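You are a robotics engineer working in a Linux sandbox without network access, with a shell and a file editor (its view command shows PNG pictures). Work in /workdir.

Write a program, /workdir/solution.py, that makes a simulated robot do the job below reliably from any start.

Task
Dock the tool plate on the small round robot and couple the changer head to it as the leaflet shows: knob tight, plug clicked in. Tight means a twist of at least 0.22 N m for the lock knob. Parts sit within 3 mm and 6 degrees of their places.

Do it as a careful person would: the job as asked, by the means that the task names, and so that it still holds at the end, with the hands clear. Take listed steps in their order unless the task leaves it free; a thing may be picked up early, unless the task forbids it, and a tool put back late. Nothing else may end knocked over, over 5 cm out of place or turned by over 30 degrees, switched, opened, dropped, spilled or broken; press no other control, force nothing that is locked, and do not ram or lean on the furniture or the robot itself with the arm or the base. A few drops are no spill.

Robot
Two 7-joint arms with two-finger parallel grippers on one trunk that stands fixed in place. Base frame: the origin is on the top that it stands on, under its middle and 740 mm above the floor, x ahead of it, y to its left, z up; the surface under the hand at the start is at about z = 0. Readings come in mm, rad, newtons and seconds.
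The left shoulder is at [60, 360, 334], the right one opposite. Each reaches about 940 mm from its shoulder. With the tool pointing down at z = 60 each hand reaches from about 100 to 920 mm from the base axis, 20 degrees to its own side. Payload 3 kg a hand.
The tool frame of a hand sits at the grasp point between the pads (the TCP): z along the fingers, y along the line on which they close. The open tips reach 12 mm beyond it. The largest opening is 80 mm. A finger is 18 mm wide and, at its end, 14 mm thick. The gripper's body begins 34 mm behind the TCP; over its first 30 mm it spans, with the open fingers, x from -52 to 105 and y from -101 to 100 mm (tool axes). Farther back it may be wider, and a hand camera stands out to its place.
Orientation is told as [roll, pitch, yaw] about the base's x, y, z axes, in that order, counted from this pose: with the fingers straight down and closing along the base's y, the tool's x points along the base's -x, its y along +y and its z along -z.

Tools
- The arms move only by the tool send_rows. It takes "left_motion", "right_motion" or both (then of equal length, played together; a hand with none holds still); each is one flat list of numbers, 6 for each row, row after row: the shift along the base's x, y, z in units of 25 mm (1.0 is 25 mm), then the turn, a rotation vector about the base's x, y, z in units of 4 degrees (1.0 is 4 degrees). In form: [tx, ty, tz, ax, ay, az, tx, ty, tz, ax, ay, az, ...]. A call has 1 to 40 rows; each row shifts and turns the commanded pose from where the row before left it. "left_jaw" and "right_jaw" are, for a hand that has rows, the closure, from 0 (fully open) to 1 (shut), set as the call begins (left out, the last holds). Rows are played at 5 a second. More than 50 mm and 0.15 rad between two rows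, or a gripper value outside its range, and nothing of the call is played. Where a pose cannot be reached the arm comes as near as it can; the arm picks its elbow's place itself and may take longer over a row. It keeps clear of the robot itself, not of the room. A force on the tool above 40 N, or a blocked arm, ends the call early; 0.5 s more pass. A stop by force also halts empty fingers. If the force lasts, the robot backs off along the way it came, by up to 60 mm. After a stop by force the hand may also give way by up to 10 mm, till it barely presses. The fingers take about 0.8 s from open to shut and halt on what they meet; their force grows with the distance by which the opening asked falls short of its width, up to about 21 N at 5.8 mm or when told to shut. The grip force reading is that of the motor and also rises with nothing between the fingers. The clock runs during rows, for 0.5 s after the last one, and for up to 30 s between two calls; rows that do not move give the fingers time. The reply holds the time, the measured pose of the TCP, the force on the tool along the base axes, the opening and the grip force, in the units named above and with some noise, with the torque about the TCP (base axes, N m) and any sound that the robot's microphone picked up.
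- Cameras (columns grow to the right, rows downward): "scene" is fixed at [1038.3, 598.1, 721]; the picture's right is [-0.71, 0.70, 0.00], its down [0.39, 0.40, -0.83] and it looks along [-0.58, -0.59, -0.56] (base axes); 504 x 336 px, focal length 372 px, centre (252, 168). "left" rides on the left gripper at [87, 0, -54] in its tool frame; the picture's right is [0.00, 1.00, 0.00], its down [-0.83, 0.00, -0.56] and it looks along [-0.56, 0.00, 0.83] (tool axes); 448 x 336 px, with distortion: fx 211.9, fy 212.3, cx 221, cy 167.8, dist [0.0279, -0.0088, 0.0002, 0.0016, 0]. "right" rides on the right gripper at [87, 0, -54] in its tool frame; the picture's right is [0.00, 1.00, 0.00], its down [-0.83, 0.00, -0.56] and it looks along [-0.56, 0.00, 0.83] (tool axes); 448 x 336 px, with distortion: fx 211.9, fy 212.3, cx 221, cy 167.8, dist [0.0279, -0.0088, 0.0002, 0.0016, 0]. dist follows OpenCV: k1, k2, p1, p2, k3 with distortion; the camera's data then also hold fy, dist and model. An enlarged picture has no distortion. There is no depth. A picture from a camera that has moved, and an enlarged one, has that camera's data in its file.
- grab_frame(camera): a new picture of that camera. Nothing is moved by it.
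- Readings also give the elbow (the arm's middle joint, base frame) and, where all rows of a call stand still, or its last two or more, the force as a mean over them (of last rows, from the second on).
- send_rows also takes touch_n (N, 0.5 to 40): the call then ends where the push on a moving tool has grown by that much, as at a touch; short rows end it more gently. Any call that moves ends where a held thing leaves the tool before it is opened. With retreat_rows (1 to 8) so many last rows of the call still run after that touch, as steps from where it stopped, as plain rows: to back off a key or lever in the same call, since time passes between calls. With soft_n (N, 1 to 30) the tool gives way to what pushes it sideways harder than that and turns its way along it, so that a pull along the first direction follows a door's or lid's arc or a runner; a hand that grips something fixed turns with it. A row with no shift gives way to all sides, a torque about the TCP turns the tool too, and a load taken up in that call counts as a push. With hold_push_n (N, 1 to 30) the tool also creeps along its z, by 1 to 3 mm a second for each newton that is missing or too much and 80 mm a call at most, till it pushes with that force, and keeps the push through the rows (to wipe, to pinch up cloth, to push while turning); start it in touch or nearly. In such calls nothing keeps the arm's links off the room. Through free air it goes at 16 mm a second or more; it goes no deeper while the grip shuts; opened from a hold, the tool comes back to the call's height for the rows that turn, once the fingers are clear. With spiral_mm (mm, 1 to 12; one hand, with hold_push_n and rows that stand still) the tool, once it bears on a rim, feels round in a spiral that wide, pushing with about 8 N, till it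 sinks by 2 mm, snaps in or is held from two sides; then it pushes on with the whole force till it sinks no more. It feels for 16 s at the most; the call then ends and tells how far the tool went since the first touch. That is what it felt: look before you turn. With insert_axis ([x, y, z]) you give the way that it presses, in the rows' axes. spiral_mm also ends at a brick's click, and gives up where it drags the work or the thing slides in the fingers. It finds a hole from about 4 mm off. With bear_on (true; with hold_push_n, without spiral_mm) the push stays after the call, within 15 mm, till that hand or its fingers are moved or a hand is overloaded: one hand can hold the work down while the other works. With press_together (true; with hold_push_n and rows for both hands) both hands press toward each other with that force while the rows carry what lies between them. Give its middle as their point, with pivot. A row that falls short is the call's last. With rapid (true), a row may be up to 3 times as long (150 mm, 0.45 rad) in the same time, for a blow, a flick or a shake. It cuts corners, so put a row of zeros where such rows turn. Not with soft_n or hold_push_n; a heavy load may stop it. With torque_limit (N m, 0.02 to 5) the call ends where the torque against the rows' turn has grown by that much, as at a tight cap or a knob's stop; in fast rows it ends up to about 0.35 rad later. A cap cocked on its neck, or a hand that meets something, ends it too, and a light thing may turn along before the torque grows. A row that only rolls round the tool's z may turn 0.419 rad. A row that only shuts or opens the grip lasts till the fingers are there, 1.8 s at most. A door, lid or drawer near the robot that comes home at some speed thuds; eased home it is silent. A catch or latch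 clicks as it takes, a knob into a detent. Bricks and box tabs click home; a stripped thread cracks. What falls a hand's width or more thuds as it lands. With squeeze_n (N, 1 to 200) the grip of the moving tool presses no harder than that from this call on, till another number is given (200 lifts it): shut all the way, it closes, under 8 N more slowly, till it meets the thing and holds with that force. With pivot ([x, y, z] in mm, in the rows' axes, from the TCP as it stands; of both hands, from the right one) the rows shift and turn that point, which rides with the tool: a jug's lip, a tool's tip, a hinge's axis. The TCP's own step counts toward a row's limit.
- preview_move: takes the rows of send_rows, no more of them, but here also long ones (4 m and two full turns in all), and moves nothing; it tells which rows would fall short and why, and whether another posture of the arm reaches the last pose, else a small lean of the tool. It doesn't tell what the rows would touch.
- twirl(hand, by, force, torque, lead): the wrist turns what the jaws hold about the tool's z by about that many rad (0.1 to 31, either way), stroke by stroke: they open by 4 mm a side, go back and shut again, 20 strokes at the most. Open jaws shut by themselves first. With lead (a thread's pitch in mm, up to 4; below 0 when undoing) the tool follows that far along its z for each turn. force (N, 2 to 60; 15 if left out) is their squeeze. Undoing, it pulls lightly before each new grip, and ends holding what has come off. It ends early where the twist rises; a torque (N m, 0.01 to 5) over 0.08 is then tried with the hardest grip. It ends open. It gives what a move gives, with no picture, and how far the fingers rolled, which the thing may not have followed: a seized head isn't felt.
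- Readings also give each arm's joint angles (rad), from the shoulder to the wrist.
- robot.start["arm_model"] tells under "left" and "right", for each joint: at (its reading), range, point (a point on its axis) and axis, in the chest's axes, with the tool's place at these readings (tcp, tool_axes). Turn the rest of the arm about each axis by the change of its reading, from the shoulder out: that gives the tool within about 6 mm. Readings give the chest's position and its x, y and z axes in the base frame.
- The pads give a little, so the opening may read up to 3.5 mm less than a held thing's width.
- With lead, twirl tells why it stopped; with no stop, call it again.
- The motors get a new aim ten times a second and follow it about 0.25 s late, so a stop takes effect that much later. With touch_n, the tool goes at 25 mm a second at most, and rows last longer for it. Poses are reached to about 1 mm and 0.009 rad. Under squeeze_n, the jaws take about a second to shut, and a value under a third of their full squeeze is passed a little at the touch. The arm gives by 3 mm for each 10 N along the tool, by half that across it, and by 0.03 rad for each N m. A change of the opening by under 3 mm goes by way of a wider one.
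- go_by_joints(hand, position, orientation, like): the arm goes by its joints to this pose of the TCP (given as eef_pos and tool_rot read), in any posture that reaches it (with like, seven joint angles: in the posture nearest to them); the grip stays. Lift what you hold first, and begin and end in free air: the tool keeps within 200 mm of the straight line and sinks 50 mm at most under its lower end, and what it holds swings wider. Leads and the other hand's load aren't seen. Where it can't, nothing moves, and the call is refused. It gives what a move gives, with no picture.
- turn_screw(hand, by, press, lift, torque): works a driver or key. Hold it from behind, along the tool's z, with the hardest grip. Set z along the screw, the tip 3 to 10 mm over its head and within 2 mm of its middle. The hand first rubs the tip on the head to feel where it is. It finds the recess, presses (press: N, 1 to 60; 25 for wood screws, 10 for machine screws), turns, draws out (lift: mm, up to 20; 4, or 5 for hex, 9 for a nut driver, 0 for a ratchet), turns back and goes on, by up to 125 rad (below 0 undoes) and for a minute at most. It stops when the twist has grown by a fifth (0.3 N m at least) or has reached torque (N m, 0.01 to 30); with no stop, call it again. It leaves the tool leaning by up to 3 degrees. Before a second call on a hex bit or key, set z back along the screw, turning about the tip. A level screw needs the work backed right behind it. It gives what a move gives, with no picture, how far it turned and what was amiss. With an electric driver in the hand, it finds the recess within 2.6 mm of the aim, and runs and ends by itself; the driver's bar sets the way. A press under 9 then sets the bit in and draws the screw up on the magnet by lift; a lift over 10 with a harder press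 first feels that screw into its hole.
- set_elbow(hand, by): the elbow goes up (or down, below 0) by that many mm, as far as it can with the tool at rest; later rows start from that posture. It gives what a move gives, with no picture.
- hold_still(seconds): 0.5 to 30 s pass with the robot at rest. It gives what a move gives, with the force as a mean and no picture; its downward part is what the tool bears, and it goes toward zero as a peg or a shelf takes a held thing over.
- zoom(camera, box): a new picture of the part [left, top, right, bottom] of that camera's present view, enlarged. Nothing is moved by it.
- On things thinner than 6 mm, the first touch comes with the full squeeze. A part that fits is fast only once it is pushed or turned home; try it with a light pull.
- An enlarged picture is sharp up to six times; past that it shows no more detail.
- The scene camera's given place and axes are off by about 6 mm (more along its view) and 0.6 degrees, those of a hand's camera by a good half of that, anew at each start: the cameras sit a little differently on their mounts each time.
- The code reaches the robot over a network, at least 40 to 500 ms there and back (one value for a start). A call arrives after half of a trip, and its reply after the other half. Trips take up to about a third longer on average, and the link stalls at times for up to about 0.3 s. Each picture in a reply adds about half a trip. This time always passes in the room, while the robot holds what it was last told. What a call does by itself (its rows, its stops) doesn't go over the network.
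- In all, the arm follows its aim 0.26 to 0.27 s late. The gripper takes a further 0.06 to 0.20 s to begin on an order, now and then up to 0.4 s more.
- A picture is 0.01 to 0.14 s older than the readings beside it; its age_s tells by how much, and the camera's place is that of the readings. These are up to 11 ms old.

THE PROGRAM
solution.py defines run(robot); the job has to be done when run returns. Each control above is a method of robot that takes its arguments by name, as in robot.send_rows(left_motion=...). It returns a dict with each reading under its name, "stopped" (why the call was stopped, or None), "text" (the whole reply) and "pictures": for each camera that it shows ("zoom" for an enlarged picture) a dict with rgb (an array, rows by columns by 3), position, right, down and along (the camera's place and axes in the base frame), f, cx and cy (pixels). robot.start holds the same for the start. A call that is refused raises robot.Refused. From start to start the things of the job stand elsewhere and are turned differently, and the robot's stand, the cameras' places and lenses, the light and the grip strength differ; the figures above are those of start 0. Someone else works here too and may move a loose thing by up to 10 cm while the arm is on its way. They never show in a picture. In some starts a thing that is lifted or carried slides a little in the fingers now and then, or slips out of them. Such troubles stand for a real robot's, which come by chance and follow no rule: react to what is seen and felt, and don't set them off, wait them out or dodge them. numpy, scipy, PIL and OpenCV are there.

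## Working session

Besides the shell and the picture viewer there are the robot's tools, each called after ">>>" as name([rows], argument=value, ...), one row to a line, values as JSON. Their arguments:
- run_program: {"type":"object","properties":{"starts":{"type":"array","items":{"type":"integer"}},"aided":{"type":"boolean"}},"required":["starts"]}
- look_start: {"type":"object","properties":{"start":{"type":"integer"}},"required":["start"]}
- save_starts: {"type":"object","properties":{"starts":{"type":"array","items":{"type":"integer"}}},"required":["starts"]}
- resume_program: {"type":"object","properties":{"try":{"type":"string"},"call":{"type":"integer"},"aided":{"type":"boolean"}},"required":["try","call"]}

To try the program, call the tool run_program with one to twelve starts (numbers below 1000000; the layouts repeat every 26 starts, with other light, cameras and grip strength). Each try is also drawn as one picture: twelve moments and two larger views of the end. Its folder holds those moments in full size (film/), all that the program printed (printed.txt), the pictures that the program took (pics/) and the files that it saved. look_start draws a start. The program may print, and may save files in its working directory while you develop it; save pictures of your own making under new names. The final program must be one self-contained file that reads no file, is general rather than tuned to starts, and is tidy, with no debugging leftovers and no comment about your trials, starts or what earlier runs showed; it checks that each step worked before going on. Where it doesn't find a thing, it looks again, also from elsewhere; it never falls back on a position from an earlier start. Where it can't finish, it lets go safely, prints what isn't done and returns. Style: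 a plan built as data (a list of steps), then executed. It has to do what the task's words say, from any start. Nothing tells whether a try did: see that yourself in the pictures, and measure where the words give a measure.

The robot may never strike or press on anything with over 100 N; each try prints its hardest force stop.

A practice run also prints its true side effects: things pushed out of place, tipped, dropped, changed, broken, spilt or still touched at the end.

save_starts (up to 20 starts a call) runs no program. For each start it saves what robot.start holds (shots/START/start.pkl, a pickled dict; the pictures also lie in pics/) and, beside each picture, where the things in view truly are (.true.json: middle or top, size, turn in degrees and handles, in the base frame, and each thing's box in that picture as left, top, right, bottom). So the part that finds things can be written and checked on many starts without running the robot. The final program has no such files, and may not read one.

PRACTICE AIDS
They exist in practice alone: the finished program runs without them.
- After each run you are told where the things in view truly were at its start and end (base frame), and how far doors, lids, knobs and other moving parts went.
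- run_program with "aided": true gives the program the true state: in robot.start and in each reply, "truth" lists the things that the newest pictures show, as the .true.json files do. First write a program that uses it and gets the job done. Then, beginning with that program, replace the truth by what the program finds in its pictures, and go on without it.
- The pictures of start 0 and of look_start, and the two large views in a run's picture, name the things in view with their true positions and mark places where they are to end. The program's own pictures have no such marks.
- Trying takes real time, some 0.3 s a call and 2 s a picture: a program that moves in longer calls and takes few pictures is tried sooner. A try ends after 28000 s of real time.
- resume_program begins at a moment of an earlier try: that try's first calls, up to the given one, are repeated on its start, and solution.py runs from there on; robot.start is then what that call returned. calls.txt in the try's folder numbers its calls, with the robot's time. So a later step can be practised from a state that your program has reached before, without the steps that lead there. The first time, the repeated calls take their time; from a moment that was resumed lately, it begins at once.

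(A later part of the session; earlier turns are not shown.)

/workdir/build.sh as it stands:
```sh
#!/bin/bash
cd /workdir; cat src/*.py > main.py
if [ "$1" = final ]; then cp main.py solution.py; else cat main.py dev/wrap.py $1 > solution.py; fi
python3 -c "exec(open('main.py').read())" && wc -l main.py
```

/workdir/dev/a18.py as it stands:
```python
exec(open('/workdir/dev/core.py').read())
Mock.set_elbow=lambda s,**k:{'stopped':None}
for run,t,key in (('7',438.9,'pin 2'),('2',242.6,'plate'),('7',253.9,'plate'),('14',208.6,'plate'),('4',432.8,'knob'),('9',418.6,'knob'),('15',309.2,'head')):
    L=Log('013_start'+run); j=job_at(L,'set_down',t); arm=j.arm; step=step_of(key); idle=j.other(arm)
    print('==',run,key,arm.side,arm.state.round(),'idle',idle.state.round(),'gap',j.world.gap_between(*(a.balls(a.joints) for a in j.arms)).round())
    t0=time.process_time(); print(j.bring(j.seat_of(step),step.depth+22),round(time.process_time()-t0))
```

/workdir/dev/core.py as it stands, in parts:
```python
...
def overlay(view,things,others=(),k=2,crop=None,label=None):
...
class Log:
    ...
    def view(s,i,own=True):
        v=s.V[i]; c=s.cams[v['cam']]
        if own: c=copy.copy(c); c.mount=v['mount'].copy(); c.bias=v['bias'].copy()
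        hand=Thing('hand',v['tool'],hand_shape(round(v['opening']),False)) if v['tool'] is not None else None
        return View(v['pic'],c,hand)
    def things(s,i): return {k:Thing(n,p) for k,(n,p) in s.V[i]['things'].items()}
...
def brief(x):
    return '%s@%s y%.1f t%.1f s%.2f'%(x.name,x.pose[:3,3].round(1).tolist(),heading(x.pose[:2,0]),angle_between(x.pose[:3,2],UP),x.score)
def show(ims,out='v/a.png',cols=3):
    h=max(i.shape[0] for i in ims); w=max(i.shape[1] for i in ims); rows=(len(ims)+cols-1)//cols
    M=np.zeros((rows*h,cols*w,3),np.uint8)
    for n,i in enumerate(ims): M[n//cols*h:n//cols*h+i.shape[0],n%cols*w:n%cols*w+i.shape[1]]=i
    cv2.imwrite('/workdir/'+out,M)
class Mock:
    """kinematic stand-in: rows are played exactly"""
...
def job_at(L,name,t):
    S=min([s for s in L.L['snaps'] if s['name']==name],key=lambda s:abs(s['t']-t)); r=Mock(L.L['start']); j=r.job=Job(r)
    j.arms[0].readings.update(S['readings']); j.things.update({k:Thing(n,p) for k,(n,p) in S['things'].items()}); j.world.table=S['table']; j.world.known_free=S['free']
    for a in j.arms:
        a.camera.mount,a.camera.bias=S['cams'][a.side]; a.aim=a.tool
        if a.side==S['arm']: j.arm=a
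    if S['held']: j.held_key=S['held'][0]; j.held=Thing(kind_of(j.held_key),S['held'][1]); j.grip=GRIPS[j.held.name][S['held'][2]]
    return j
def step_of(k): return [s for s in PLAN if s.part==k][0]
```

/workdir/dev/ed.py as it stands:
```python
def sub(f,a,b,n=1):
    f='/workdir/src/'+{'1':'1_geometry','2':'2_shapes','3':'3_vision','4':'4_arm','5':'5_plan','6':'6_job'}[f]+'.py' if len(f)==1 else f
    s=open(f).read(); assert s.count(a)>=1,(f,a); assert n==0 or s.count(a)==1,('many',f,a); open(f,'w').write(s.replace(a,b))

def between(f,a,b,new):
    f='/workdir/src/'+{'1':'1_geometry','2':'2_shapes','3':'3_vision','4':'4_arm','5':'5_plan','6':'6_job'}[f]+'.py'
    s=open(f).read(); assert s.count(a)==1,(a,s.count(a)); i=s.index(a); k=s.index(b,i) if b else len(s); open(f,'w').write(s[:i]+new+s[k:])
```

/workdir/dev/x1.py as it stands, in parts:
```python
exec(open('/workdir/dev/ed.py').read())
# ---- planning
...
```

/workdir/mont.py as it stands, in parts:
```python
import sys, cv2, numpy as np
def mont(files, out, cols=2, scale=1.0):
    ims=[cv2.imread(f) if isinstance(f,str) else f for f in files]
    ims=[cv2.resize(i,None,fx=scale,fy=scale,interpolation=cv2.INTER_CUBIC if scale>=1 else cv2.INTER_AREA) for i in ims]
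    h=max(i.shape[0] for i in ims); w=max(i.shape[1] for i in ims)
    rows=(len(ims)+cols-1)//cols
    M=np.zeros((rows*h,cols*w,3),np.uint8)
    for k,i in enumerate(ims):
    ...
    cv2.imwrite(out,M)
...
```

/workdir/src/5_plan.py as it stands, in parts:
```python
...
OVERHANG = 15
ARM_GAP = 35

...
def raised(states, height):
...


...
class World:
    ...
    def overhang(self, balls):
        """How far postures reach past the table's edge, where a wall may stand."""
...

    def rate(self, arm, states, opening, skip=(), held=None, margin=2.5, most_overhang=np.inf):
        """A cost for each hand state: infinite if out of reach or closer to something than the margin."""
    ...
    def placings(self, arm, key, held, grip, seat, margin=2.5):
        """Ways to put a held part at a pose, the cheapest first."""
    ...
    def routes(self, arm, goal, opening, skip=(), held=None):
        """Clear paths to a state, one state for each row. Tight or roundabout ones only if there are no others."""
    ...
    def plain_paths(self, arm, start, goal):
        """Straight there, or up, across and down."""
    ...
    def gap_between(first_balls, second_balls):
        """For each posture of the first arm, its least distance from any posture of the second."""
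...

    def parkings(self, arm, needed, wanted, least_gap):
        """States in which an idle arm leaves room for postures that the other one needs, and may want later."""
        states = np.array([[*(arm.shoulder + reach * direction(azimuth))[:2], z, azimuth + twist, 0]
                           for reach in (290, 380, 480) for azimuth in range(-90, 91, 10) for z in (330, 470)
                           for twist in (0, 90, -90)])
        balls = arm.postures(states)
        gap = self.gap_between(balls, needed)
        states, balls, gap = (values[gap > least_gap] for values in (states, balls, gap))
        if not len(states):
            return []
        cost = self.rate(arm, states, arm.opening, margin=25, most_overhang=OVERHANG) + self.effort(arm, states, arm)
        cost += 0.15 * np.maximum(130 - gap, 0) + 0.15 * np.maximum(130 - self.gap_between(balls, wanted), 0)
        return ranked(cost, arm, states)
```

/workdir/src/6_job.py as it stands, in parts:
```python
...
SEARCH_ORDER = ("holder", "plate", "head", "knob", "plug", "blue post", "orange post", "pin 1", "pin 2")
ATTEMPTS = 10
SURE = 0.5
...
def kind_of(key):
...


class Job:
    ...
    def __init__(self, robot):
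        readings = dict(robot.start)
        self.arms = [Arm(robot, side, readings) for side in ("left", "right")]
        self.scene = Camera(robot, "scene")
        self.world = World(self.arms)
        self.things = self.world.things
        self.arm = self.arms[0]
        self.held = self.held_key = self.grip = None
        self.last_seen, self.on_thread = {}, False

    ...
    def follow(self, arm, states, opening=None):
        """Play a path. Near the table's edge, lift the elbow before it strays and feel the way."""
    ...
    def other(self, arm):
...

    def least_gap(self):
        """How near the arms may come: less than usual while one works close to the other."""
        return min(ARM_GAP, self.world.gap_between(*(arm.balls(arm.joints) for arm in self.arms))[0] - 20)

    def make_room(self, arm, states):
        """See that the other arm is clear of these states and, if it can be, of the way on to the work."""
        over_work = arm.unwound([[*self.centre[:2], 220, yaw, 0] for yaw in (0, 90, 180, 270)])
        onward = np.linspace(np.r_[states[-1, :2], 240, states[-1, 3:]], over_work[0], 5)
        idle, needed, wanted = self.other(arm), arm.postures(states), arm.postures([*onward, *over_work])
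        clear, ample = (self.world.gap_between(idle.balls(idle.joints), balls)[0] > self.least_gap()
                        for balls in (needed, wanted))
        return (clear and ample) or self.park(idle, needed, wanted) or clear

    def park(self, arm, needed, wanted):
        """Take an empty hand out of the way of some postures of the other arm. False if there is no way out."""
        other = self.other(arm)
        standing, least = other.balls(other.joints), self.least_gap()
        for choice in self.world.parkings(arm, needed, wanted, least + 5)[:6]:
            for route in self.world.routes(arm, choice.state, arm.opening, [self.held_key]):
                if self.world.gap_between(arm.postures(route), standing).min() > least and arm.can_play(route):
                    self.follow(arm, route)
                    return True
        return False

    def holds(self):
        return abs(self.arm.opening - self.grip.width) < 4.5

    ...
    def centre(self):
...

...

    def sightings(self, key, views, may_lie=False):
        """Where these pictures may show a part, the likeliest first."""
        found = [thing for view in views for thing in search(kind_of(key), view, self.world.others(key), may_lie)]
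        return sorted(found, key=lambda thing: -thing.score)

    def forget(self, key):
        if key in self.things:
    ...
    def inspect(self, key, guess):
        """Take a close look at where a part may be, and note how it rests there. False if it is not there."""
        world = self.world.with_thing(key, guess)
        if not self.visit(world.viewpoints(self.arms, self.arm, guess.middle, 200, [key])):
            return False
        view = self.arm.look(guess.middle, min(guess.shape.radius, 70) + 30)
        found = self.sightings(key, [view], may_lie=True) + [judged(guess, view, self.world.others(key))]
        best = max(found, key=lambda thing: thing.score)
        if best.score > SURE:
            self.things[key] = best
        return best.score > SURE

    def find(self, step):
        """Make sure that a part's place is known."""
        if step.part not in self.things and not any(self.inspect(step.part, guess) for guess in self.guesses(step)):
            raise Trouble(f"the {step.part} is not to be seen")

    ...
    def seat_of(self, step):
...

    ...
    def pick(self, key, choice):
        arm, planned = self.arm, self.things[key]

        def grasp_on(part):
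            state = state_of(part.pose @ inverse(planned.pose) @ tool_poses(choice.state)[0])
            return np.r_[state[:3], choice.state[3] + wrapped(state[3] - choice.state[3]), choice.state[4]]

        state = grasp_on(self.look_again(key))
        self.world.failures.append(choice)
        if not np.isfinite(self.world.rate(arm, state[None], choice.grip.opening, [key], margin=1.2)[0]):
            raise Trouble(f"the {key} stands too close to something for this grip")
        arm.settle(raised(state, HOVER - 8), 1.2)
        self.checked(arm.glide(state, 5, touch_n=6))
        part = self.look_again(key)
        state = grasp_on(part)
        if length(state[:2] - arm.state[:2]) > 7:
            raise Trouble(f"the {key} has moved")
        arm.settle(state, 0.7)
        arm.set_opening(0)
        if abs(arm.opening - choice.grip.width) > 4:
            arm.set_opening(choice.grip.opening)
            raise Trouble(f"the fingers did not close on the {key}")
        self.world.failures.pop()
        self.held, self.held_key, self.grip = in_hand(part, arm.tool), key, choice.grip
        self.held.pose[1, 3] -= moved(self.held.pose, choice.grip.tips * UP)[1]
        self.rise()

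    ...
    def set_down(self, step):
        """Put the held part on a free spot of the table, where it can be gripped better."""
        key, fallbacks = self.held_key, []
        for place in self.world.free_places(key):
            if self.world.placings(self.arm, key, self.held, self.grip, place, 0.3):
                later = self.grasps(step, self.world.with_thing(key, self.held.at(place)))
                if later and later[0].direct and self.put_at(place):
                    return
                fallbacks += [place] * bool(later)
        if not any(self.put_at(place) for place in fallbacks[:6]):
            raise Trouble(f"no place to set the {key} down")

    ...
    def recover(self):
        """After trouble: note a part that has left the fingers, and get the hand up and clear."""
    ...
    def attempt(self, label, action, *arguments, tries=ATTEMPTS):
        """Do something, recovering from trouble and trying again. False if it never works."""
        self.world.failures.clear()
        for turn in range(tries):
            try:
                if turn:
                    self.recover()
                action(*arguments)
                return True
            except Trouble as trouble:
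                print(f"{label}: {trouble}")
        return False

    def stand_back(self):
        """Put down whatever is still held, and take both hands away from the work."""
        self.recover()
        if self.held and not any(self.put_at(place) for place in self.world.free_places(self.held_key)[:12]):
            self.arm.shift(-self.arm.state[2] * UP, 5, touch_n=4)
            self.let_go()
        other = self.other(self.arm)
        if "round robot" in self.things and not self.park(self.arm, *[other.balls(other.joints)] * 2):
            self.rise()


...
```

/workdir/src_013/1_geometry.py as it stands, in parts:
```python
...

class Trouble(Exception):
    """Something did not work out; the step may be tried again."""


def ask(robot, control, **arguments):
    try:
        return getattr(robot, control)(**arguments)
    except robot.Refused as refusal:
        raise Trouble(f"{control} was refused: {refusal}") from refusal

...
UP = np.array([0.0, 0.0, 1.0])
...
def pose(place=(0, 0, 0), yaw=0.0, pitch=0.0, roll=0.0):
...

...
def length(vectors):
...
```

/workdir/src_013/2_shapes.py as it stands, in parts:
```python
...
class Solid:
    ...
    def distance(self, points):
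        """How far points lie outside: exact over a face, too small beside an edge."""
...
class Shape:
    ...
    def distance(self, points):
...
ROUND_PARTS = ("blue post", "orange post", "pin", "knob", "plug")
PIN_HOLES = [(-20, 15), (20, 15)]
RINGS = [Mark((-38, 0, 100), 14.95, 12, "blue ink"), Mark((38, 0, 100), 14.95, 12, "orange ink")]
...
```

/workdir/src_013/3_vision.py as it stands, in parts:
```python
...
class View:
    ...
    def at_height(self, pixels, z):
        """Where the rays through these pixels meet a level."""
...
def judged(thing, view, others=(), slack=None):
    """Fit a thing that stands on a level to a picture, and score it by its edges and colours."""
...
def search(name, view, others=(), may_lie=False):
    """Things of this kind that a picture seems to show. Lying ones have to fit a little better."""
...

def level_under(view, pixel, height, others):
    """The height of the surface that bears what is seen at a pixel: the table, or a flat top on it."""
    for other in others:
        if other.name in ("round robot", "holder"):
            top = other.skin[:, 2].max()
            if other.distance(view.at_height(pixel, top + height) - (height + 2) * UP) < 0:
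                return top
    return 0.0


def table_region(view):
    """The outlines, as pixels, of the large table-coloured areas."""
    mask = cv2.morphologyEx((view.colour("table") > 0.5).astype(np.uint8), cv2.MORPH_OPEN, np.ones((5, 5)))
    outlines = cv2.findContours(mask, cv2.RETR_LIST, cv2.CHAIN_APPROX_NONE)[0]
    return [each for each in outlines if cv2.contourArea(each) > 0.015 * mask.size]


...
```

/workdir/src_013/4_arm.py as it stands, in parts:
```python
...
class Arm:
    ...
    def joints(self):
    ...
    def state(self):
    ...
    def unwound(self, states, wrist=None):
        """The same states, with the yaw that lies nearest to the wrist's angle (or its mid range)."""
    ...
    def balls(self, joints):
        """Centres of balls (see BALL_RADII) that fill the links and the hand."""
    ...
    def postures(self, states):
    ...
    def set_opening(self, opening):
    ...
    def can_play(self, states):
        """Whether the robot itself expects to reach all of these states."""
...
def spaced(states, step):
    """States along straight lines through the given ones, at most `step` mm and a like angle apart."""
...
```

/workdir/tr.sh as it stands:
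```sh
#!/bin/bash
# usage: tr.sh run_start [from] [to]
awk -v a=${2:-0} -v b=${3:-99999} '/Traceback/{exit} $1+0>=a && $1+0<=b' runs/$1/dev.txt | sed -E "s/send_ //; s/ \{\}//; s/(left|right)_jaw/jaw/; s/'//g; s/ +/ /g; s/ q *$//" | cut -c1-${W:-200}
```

```bash
cd /workdir && cat > dev/a19.py <<'E'
exec(open('/workdir/dev/core.py').read())
Mock.set_elbow=lambda s,**k:{'stopped':None}
for run,t,key in (('2',242.6,'plate'),('14',208.6,'plate'),('4',432.8,'knob')):
    L=Log('013_start'+run); j=job_at(L,'set_down',t); arm=j.arm; step=step_of(key); idle=j.other(arm); w=j.world
    print('==',run,key,arm.side,arm.state.round(),arm.joints.round(1),'idle',idle.state.round(),'gap',w.gap_between(*(a.balls(a.joints) for a in j.arms)).round(),'centre',j.centre.round(), 'leaflet',brief(j.things['leaflet']))
    c=w.placings(arm,key,j.held,j.grip,j.seat_of(step),0.3)[0]; goal=raised(c.state,step.depth+22); print(c.cost,c.state.round())
    rs=w.routes(arm,goal,arm.opening,[key],j.held); print('routes',len(rs))
    if not rs:
        for path in list(w.plain_paths(arm,arm.commanded,goal))[:7]:
            st=spaced(path,35); print(np.isfinite(w.rate(arm,st,arm.opening,[key],j.held,1)).astype(int), w.overhang(arm.postures(st)).max().round(),w.overhang(arm.postures([st[0],goal])).round())
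    for r in rs[:1]:
        need=arm.postures(r); print('gap idle',[int(w.gap_between(need[i:i+1],idle.balls(idle.joints))[0]) for i in range(len(need))],'least',j.least_gap())
        P=w.parkings(idle,need,need,j.least_gap()+5); print(len(P),[(p.state.round().tolist(),round(p.cost)) for p in P[:8]])
        for p in P[:8]:
            print([int(w.gap_between(idle.postures(x),arm.balls(arm.joints)).min()) for x in w.routes(idle,p.state,idle.opening,[key])],end=' ')
E
python3 dev/a19.py
```

```text
== 2 plate right [ 347. -288.   92.   45.  -15.] [ 1.5 -0.1 -1.   2.9  1.7  0.  -2. ] idle [ 511.  195.  467. -110.    0.] gap [371.] centre [430. -50.   0.] leaflet leaflet@[715.1, 303.0, 0.0] y-93.1 t0.0 s0.00
0.7541157852855274 [430. -51. 161.  77. -15.]
routes 0
[1 1 1 0 1 0 0 1 1] 0.0 [0. 0.]
[1 0 0 0 0 0 0 1 1 1 1 1 1] 34.0 [0. 0.]
[1 0 0 0 0 0 1 1 1 1 1 1 1] 34.0 [0. 0.]
[1 0 0 1 1 1 1 1 1 1 1 1 1 1 1 1] 0.0 [0. 0.]
[1 0 0 1 1 1 1 1 1 1 1 1 1 1 1 1 1] 0.0 [0. 0.]
[1 0 0 0 0 0 0 0 1 1 1 1 1 1 1 1] 71.0 [0. 0.]
[1 0 0 0 0 0 0 0 1 1 1 1 1 1 1 1] 71.0 [0. 0.]
== 14 plate left [ 205. -304.   95.   15.   43.] [-1.3 -1.   2.3  1.5  1.5  1.5  0.8] idle [ 540. -358.  469.  -90.   -0.] gap [71.] centre [ 429. -150.    0.] leaflet leaflet@[743.4, 160.5, 0.0] y-92.3 t0.0 s0.00
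0.13078628395830066 [ 429. -150.  162. -108.   43.]
routes 1
gap idle [62, 44, 32, 43, 56, 58, 47, 39, 34, 32, 32, 34, 38, 43, 48, 55, 62, 70, 75, 83, 83] least 35
0 []
== 4 knob left [ 150. -191.   70.   15.   -0.] [ 1.2  0.5  0.2  2.2 -0.2  0.5  1.8] idle [ 474. -120.  470.  120.    0.] gap [32.] centre [ 380. -200.    0.] leaflet leaflet@[670.8, -42.7, -0.0] y-102.5 t0.0 s0.00
14.97692067272057 [ 379. -202.  181. -104.   -0.]
routes 1
gap idle [32, 30, 33, 24, 6, 18, 31, 42, 48, 55, 62, 70, 68, 58, 45, 34, 22, 12, 2, -5, -12, -12] least 11.690270023850786
0 []
```

```bash
cd /workdir && python3 - <<'E'
exec(open('/workdir/dev/ed.py').read())
between('6','    def least_gap(self):','    def holds(self):','''    def make_room(self, arm, states):
        """See that the other arm is clear of these states and, if it can be, of the way on to the work."""
        over_work = arm.unwound([[*self.centre[:2], 220, yaw, 0] for yaw in (0, 90, 180, 270)])
        onward = np.linspace(np.r_[states[-1, :2], 240, states[-1, 3:]], over_work[0], 5)
        idle, needed, wanted = self.other(arm), arm.postures(states), arm.postures([*onward, *over_work])
        gap, later_gap = (self.world.gap_between(idle.balls(idle.joints), balls)[0] for balls in (needed, wanted))
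        return any(min(gap, later_gap) > least or self.park(idle, needed, wanted, least) or gap > least for least in ARM_GAPS)

    def park(self, arm, needed, wanted, least_gap):
        """Take an empty hand out of the way of some postures of the other arm. False if there is no way out."""
        standing = self.other(arm).balls(self.other(arm).joints)
        passing_gap = min(least_gap, self.world.gap_between(arm.balls(arm.joints), standing)[0] - 15)
        for choice in self.world.parkings(arm, needed, wanted, least_gap)[:6]:
            for route in self.world.routes(arm, choice.state, arm.opening, [self.held_key]):
                if self.world.gap_between(arm.postures(route), standing).min() > passing_gap and arm.can_play(route):
                    self.follow(arm, route)
                    return True
        return False

''')
sub('5','ARM_GAP = 35','ARM_GAPS = (35, 0)')
sub('6','not self.park(self.arm, *[other.balls(other.joints)] * 2)','not self.park(self.arm, *[other.balls(other.joints)] * 2, ARM_GAPS[0])')
sub('5','cost += 0.15 * np.maximum(130 - gap, 0) +','cost += 0.15 * np.maximum(130 - gap, 0) + 0.5 * np.maximum(40 - gap, 0)\n        cost +=')
E
sed -n '/def parkings/,$p' src/5_plan.py; python3 dev/a18.py
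```

```text
    def parkings(self, arm, needed, wanted, least_gap):
        """States in which an idle arm leaves room for postures that the other one needs, and may want later."""
        states = np.array([[*(arm.shoulder + reach * direction(azimuth))[:2], z, azimuth + twist, 0]
                           for reach in (290, 380, 480) for azimuth in range(-90, 91, 10) for z in (330, 470)
                           for twist in (0, 90, -90)])
        balls = arm.postures(states)
        gap = self.gap_between(balls, needed)
        states, balls, gap = (values[gap > least_gap] for values in (states, balls, gap))
        if not len(states):
            return []
        cost = self.rate(arm, states, arm.opening, margin=25, most_overhang=OVERHANG) + self.effort(arm, states, arm)
        cost += 0.15 * np.maximum(130 - gap, 0) + 0.5 * np.maximum(40 - gap, 0)
        cost += 0.15 * np.maximum(130 - self.gap_between(balls, wanted), 0)
        return ranked(cost, arm, states)


== 7 pin 2 left [  47. -130.   85. -210.  -15.] idle [ 475. -120.  470.   30.    0.] gap [21.]
   move right 16 [247.0, -582.0, 470.0, -50.0, -0.0]
   move left 17 [365.0, -89.0, 191.0, -165.0, -15.0]
[ 364.50474724  -89.46044757  157.09765366 -165.19429151  -14.7824242 ] 2
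== 2 plate right [ 347. -288.   92.   45.  -15.] idle [ 511.  195.  467. -110.    0.] gap [371.]
None 2
== 7 plate left [ 268. -377.   92. -150.  -10.] idle [ 511. -196.  470.  110.   -0.] gap [32.]
   move left 15 [339.0, -85.0, 196.0, -229.0, -10.0]
[ 339.39381677  -85.19786394  161.39986099 -229.4192119    -9.56841396] 0
== 14 plate left [ 205. -304.   95.   15.   43.] idle [ 540. -358.  469.  -90.   -0.] gap [71.]
   move left 21 [429.0, -150.0, 197.0, -108.0, 43.0]
[ 429.11542071 -150.12002453  162.29892272 -107.84827708   43.02925903] 1
== 4 knob left [ 150. -191.   70.   15.   -0.] idle [ 474. -120.  470.  120.    0.] gap [32.]
   move right 8 [533.0, -443.0, 470.0, 80.0, 0.0]
   move left 22 [379.0, -202.0, 215.0, -104.0, -0.0]
[ 3.78834152e+02 -2.01582713e+02  1.80700301e+02 -1.04493635e+02
 -1.71887682e-01] 1
== 9 knob left [ 158. -160.   69.    0.    0.] idle [ 512. -196.  470.  110.    0.] gap [41.]
   move right 1 [511.0, -196.0, 470.0, 110.0, 0.0]
   move left 20 [380.0, -100.0, 215.0, -104.0, 0.0]
[ 3.79872451e+02 -9.98111264e+01  1.80998477e+02 -1.04315492e+02
  1.14591788e-01] 1
== 15 head left [ 113. -142.   71. -259.   -5.] idle [ 387. -170.  472.  120.   -0.] gap [31.]
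   move right 5 [533.0, -277.0, 470.0, 100.0, 0.0]
   move left 17 [400.0, -80.0, 216.0, -180.0, -5.0]
[ 400.39876338  -80.19134072  156.1        -179.90104138   -4.92743704] 1
```

```bash
cd /workdir && t=$(grep -m1 "click_in" runs/013_start11/dev.txt | awk '{print $1}'); W=230 ./tr.sh 013_start11 $t 9999 | tail -32; for s in 1 2 4 6 9 13 15 16; do grep -E "snap|click" runs/013_start$s/dev.txt | grep send | tail -1 | cut -c1-200; done
```

```text
 646.0 l 1 [535.8, 142.5, 26.5] [0.0, -0.1, -14.8] F [0.2, 0.4, 0.6] w 38.4
 647.0 l 1 [536.8, 143.3, 26.7] [0.0, -0.1, -14.9] F [0.4, -0.8, -0.2] w 38.4
 647.8 l 3 {jaw: 1.0} [536.9, 143.3, 26.7] [0.0, -0.1, -15.3] F [0.0, 0.4, -0.2] w 17.2
 649.4 l 3 [537.0, 143.3, 82.5] [0.0, 0.2, -15.2] F [-0.7, -0.6, -0.6] w 17.2
 650.7 approach 32
 650.7 l 18 [428.7, -211.9, 214.5] [0.2, -0.2, -104.9] F [0.5, 0.1, -0.4] w 17.2 q [1.1, 0.5, -0.1, 1.7, 0.1, 1.0, -0.9] 
 656.1 => approach left c12 [431.0, -213.0, 183.0, -105.0, -0.0] wNone dTrue cpu 0.9
 656.1 l 2 {touch_n: 5} [429.9, -211.8, 203.0] [0.1, -0.2, -104.8] F [0.7, -0.2, -1.1] w 17.2
 657.1 look_in_hand
 657.1 pic 61 left
 657.1 => look_in_hand plug@[-0.5, -0.3, 26.9] y180.0 t179.6 s0.83 lean 0.4 cpu 1.0
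 657.1 adjust head 
 657.1 => adjust head@[430.4, -149.7, 140.0] y-90.4 t0.0 s0.69 cpu 0.1
 657.1 l 1 {touch_n: 5} [429.8, -212.6, 197.3] [-0.3, 0.4, -105.3] F [0.0, -0.6, -0.5] w 17.2
 659.1 l 1 [430.0, -212.3, 196.6] [-0.2, 0.4, -104.8] F [0.8, -0.2, 0.5] w 17.2
 659.9 => line_up cpu 5.1
 659.9 lower plug 6
 659.9 l 7 {touch_n: 6} [429.9, -213.2, 187.0] [-0.3, 0.4, -104.8] F [0.6, 0.5, -0.5] w 17.2 q TOUCH 
 661.9 => lower foot 160.1 seat 156.0 cpu 0.0
 661.9 l 10 {touch_n: 15} [430.3, -212.6, 183.6] [0.4, 0.1, -104.9] F [-1.1, -1.6, 6.6] w 17.2 q [heard: snap]
 664.5 l 2 [429.9, -211.6, 183.7] [0.4, 0.0, -104.9] F [-0.3, -3.6, -1.0] w 17.2
 665.5 let_go
 665.5 l 3 {jaw: 0.62} [430.2, -211.3, 183.3] [0.0, 0.6, -104.9] F [-0.3, 0.4, -0.4] w 30.2
 666.6 l 3 [430.4, -211.2, 239.4] [0.0, 0.6, -104.9] F [-0.4, 0.2, -0.4] w 30.2
 667.8 confirm plug
 667.8 pic 62 left
 667.8 => confirm plug@[429.9, -213.8, 156.0] y-90.4 t0.0 s0.66 seat [ 430. -213.7 156. ] cpu 0.2
 667.8 => click_in cpu 5.3
 667.8 stand_back
 667.8 recover
 667.8 park left 
 667.8 l 7 [427.4, 52.8, 328.5] [0.3, 0.0, -130.1] F [0.0, -0.7, 0.0] w 30.2
 622.0       send_ r 9 {'touch_n': 15} [337.3, -80.4, 182.6] [-0.1, 0.2, 90.5] F [-2.9, -1.7, 9.8] w 17.1 q   ['heard: snap']
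 731.9       send_ l 10 {'touch_n': 15} [429.0, -114.7, 182.9] [0.0, 0.4, -90.0] F [1.4, 0.4, 9.1] w 17.5 q   ['heard: snap']
 684.7       send_ l 10 {'touch_n': 15} [381.0, -265.8, 183.4] [0.4, 0.7, -104.1] F [-0.3, 2.4, 7.6] w 17.2 q   ['heard: snap']
 581.4       send_ l 10 {'touch_n': 15} [335.6, -81.3, 182.7] [0.4, 0.4, -105.1] F [-0.3, 1.1, 9.0] w 16.9 q   ['heard: snap']
 680.4       send_ l 10 {'touch_n': 15} [381.6, -163.2, 182.6] [0.2, -1.1, -104.8] F [-1.2, -0.7, 5.8] w 17.3 q   ['heard: snap']
 564.1       send_ l 9 {'touch_n': 15} [335.7, -78.9, 183.9] [0.1, -0.1, -104.7] F [-1.6, 2.3, 6.3] w 17.2 q   ['heard: snap']
 618.2       send_ l 10 {'touch_n': 15} [336.2, -80.5, 182.2] [0.0, 0.3, -104.9] F [-3.8, 0.7, 7.7] w 17.1 q   ['heard: snap']
 637.3       send_ r 10 {'touch_n': 15} [336.0, -78.0, 183.2] [0.0, -0.2, 89.6] F [-0.6, -0.2, 0.6] w 17.3 q  TOUCH ['heard: snap']
```

```bash
cd /workdir && python3 - <<'E'
exec(open('/workdir/dev/core.py').read())
for run in ('11','9','2'):
  L=Log('013_start'+run); n=len(L.V)
  for i in range(n-6,n):
    print(run,i,L.V[i]['tag'][-22:],[(t['name'][-4:],t['centre'],t['yaw'],t['tilt'],t['foot_top_z']) for t in L.V[i]['truth'] if any(k in t['name'] for k in ('plug','head')) and t['centre'][2]>100])
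L=Log('013_start11'); n=len(L.V)
show([overlay(L.view(i),[],k=2) for i in (n-2,n-1)],cols=2)
E
```

```text
11 57 fetch/pick/look_again [('head', [431.0, -147.0, 153.0], -90.0, 0, [140.0, 166.0])]
11 58 n/line_up/look_in_hand [('head', [431.0, -147.0, 153.0], -90.0, 0, [140.0, 166.0])]
11 59 fetch/pick/look_again [('head', [431.0, -147.0, 153.0], -91.0, 0, [140.0, 166.0])]
11 60 fetch/pick/look_again [('head', [431.0, -147.0, 153.0], -91.0, 0, [140.0, 166.0])]
11 61 n/line_up/look_in_hand [('head', [431.0, -147.0, 153.0], -91.0, 0, [140.0, 166.0]), ('plug', [430.0, -212.0, 198.0], 127.0, 0, [176.0, 219.0])]
11 62 click_in/confirm [('head', [431.0, -146.0, 153.0], -91.0, 0, [140.0, 166.0]), ('plug', [430.0, -212.0, 179.0], 127.0, 0, [157.0, 200.0])]
9 52 fetch/pick/look_again [('head', [380.0, -97.0, 153.0], -89.0, 0, [140.0, 166.0])]
9 53 n/line_up/look_in_hand [('head', [380.0, -97.0, 153.0], -89.0, 0, [140.0, 166.0])]
9 54 fetch/pick/look_again [('head', [380.0, -98.0, 153.0], -88.0, 0, [140.0, 166.0])]
9 55 fetch/pick/look_again [('head', [380.0, -98.0, 153.0], -88.0, 0, [140.0, 166.0])]
9 56 n/line_up/look_in_hand [('head', [380.0, -98.0, 153.0], -88.0, 0, [140.0, 166.0]), ('plug', [381.0, -165.0, 199.0], -115.0, 0, [178.0, 221.0])]
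9 57 click_in/confirm [('head', [380.0, -98.0, 153.0], -89.0, 0, [140.0, 166.0]), ('plug', [381.0, -164.0, 178.0], -115.0, 0, [156.0, 199.0])]
2 64 fetch/pick/look_again [('head', [431.0, -49.0, 153.0], -90.0, 0, [140.0, 166.0])]
2 65 n/line_up/look_in_hand [('head', [431.0, -49.0, 153.0], -90.0, 0, [140.0, 166.0])]
2 66 fetch/pick/look_again [('head', [430.0, -49.0, 153.0], -91.0, 0, [140.0, 166.0])]
2 67 fetch/pick/look_again [('head', [430.0, -49.0, 153.0], -91.0, 0, [140.0, 166.0])]
2 68 n/line_up/look_in_hand [('head', [430.0, -49.0, 153.0], -91.0, 0, [140.0, 166.0]), ('plug', [430.0, -114.0, 199.0], 36.0, 0, [177.0, 221.0])]
2 69 click_in/confirm [('head', [430.0, -48.0, 153.0], -91.0, 0, [140.0, 166.0]), ('plug', [429.0, -114.0, 178.0], 35.0, 0, [156.0, 199.0])]
```

```bash
cd /workdir && python3 - <<'E'
exec(open('/workdir/dev/ed.py').read())
between('3','def level_under(','def table_region','''def level_under(view, pixel, height, others):
    """The height of the surface that bears what is seen at a pixel: the table, or a flat top over it."""
    tops = [(other.pose[2, 3] + FLAT_TOPS[other.name], other) for other in others if other.name in FLAT_TOPS]
    return max((top for top, other in tops if other.distance(view.at_height(pixel, top + height) - (height + 2) * UP) < 0),
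               default=0.0)


''')
sub('2','PIN_HOLES = [','FLAT_TOPS = {"round robot": 100, "holder": 18, "plate": 16, "head": 26}\nPIN_HOLES = [')
E
cat > dev/a20.py <<'E'
exec(open('/workdir/dev/core.py').read())
L=Log('013_start14'); fx=job_at(L,'find',496.1).world.fixtures
for i in range(54,64):
    v=L.view(i); th=L.things(i); oth=[t for k,t in th.items() if k!='knob']+fx
    print(i,L.V[i]['tag'][-20:],[brief(x) for x in sorted(search('knob',v,oth,True),key=lambda t:-t.score)[:2]])
E
python3 dev/a20.py
```

```text
54 fetch/find/inspect ['knob@[422.4, -185.7, 166.0] y0.0 t0.0 s0.76', 'knob@[421.2, -185.7, 183.2] y0.6 t90.0 s0.22']
55 line_up/fetch/find []
56 line_up/fetch/find []
57 line_up/fetch/find []
58 line_up/fetch/find []
59 fetch/find/survey []
60 fetch/find/survey ['knob@[420.7, -188.0, 183.2] y-90.4 t90.0 s0.44', 'knob@[418.2, -188.6, 183.2] y-119.7 t90.0 s0.36']
61 fetch/find/survey ['knob@[422.1, -186.5, 166.0] y0.0 t0.0 s0.93', 'knob@[421.3, -184.5, 183.2] y-19.4 t90.0 s0.45']
62 fetch/find/survey []
63 fetch/find/survey []
```

```bash
cd /workdir && python3 - <<'E'
exec(open('/workdir/dev/ed.py').read())
sub('1','''class Trouble(Exception):
    """Something did not work out; the step may be tried again."""
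''','''class Trouble(Exception):
    """Something did not work out; the step may be tried again."""
    weight = 1


class DeadEnd(Trouble):
    """Every way was tried, so that trying again is less likely to help."""
    weight = 4
''')
sub('6','raise Trouble(f"the {step.part} is not to be seen")','raise DeadEnd(f"the {step.part} is not to be seen")')
sub('6','raise Trouble(f"no place to set the {key} down")','raise DeadEnd(f"no place to set the {key} down")')
sub('6','''        for turn in range(tries):
            try:
                if turn:
                    self.recover()
                action(*arguments)
                return True
            except Trouble as trouble:
                print(f"{label}: {trouble}")
''','''        spent = 0
        while spent < tries:
            try:
                if spent:
                    self.recover()
                action(*arguments)
                return True
            except Trouble as trouble:
                print(f"{label}: {trouble}")
                spent += trouble.weight
''')
sub('6','ATTEMPTS = 10','ATTEMPTS = 12')
sub('6','self.last_seen, self.on_thread = {}, False','self.last_seen, self.mirages, self.on_thread = {}, [], False')
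sub('6','''        return sorted(found, key=lambda thing: -thing.score)

    def forget''','''        for thing in found:
            thing.score -= 0.15 * sum(length(thing.middle - place) < 15 for place in self.mirages)
        return sorted(found, key=lambda thing: -thing.score)

    def forget''')
sub('6','''        found = self.sightings(key, [view], may_lie=True) + [judged(guess, view, self.world.others(key))]
        best = max(found, key=lambda thing: thing.score)
        if best.score > SURE:
            self.things[key] = best
        return best.score > SURE
''','''        found = [part for part in self.sightings(key, [view], True, guess) if part.score > SURE]
        self.things.update({key: part for part in found[:1]})
        return bool(found)
''')
sub('6','''    def sightings(self, key, views, may_lie=False):
        """Where these pictures may show a part, the likeliest first."""
        found = [thing for view in views for thing in search(kind_of(key), view, self.world.others(key), may_lie)]
''','''    def sightings(self, key, views, may_lie=False, guess=None):
        """Where these pictures may show a part, the likeliest first. Places where a grip found nothing count less."""
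        others = self.world.others(key)
        found = [thing for view in views for thing in search(kind_of(key), view, others, may_lie)]
        found += [judged(guess, view, others) for view in views if guess]
''')
sub('6','''            arm.set_opening(choice.grip.opening)
            raise Trouble(f"the fingers did not close on the {key}")''','''            arm.set_opening(choice.grip.opening)
            self.mirages.append(part.middle)
            self.forget(key)
            raise Trouble(f"the fingers did not close on the {key}")''')
E
./build.sh
```

```text
1890 main.py
```

```bash
cd /workdir && python3 - <<'E'
exec(open('/workdir/dev/ed.py').read())
sub('6','''            raise DeadEnd(f"the {step.part} is not to be seen")''','''            self.mirages.clear()
            raise DeadEnd(f"the {step.part} is not to be seen")''')
E
./build.sh
```

```text
1891 main.py
```

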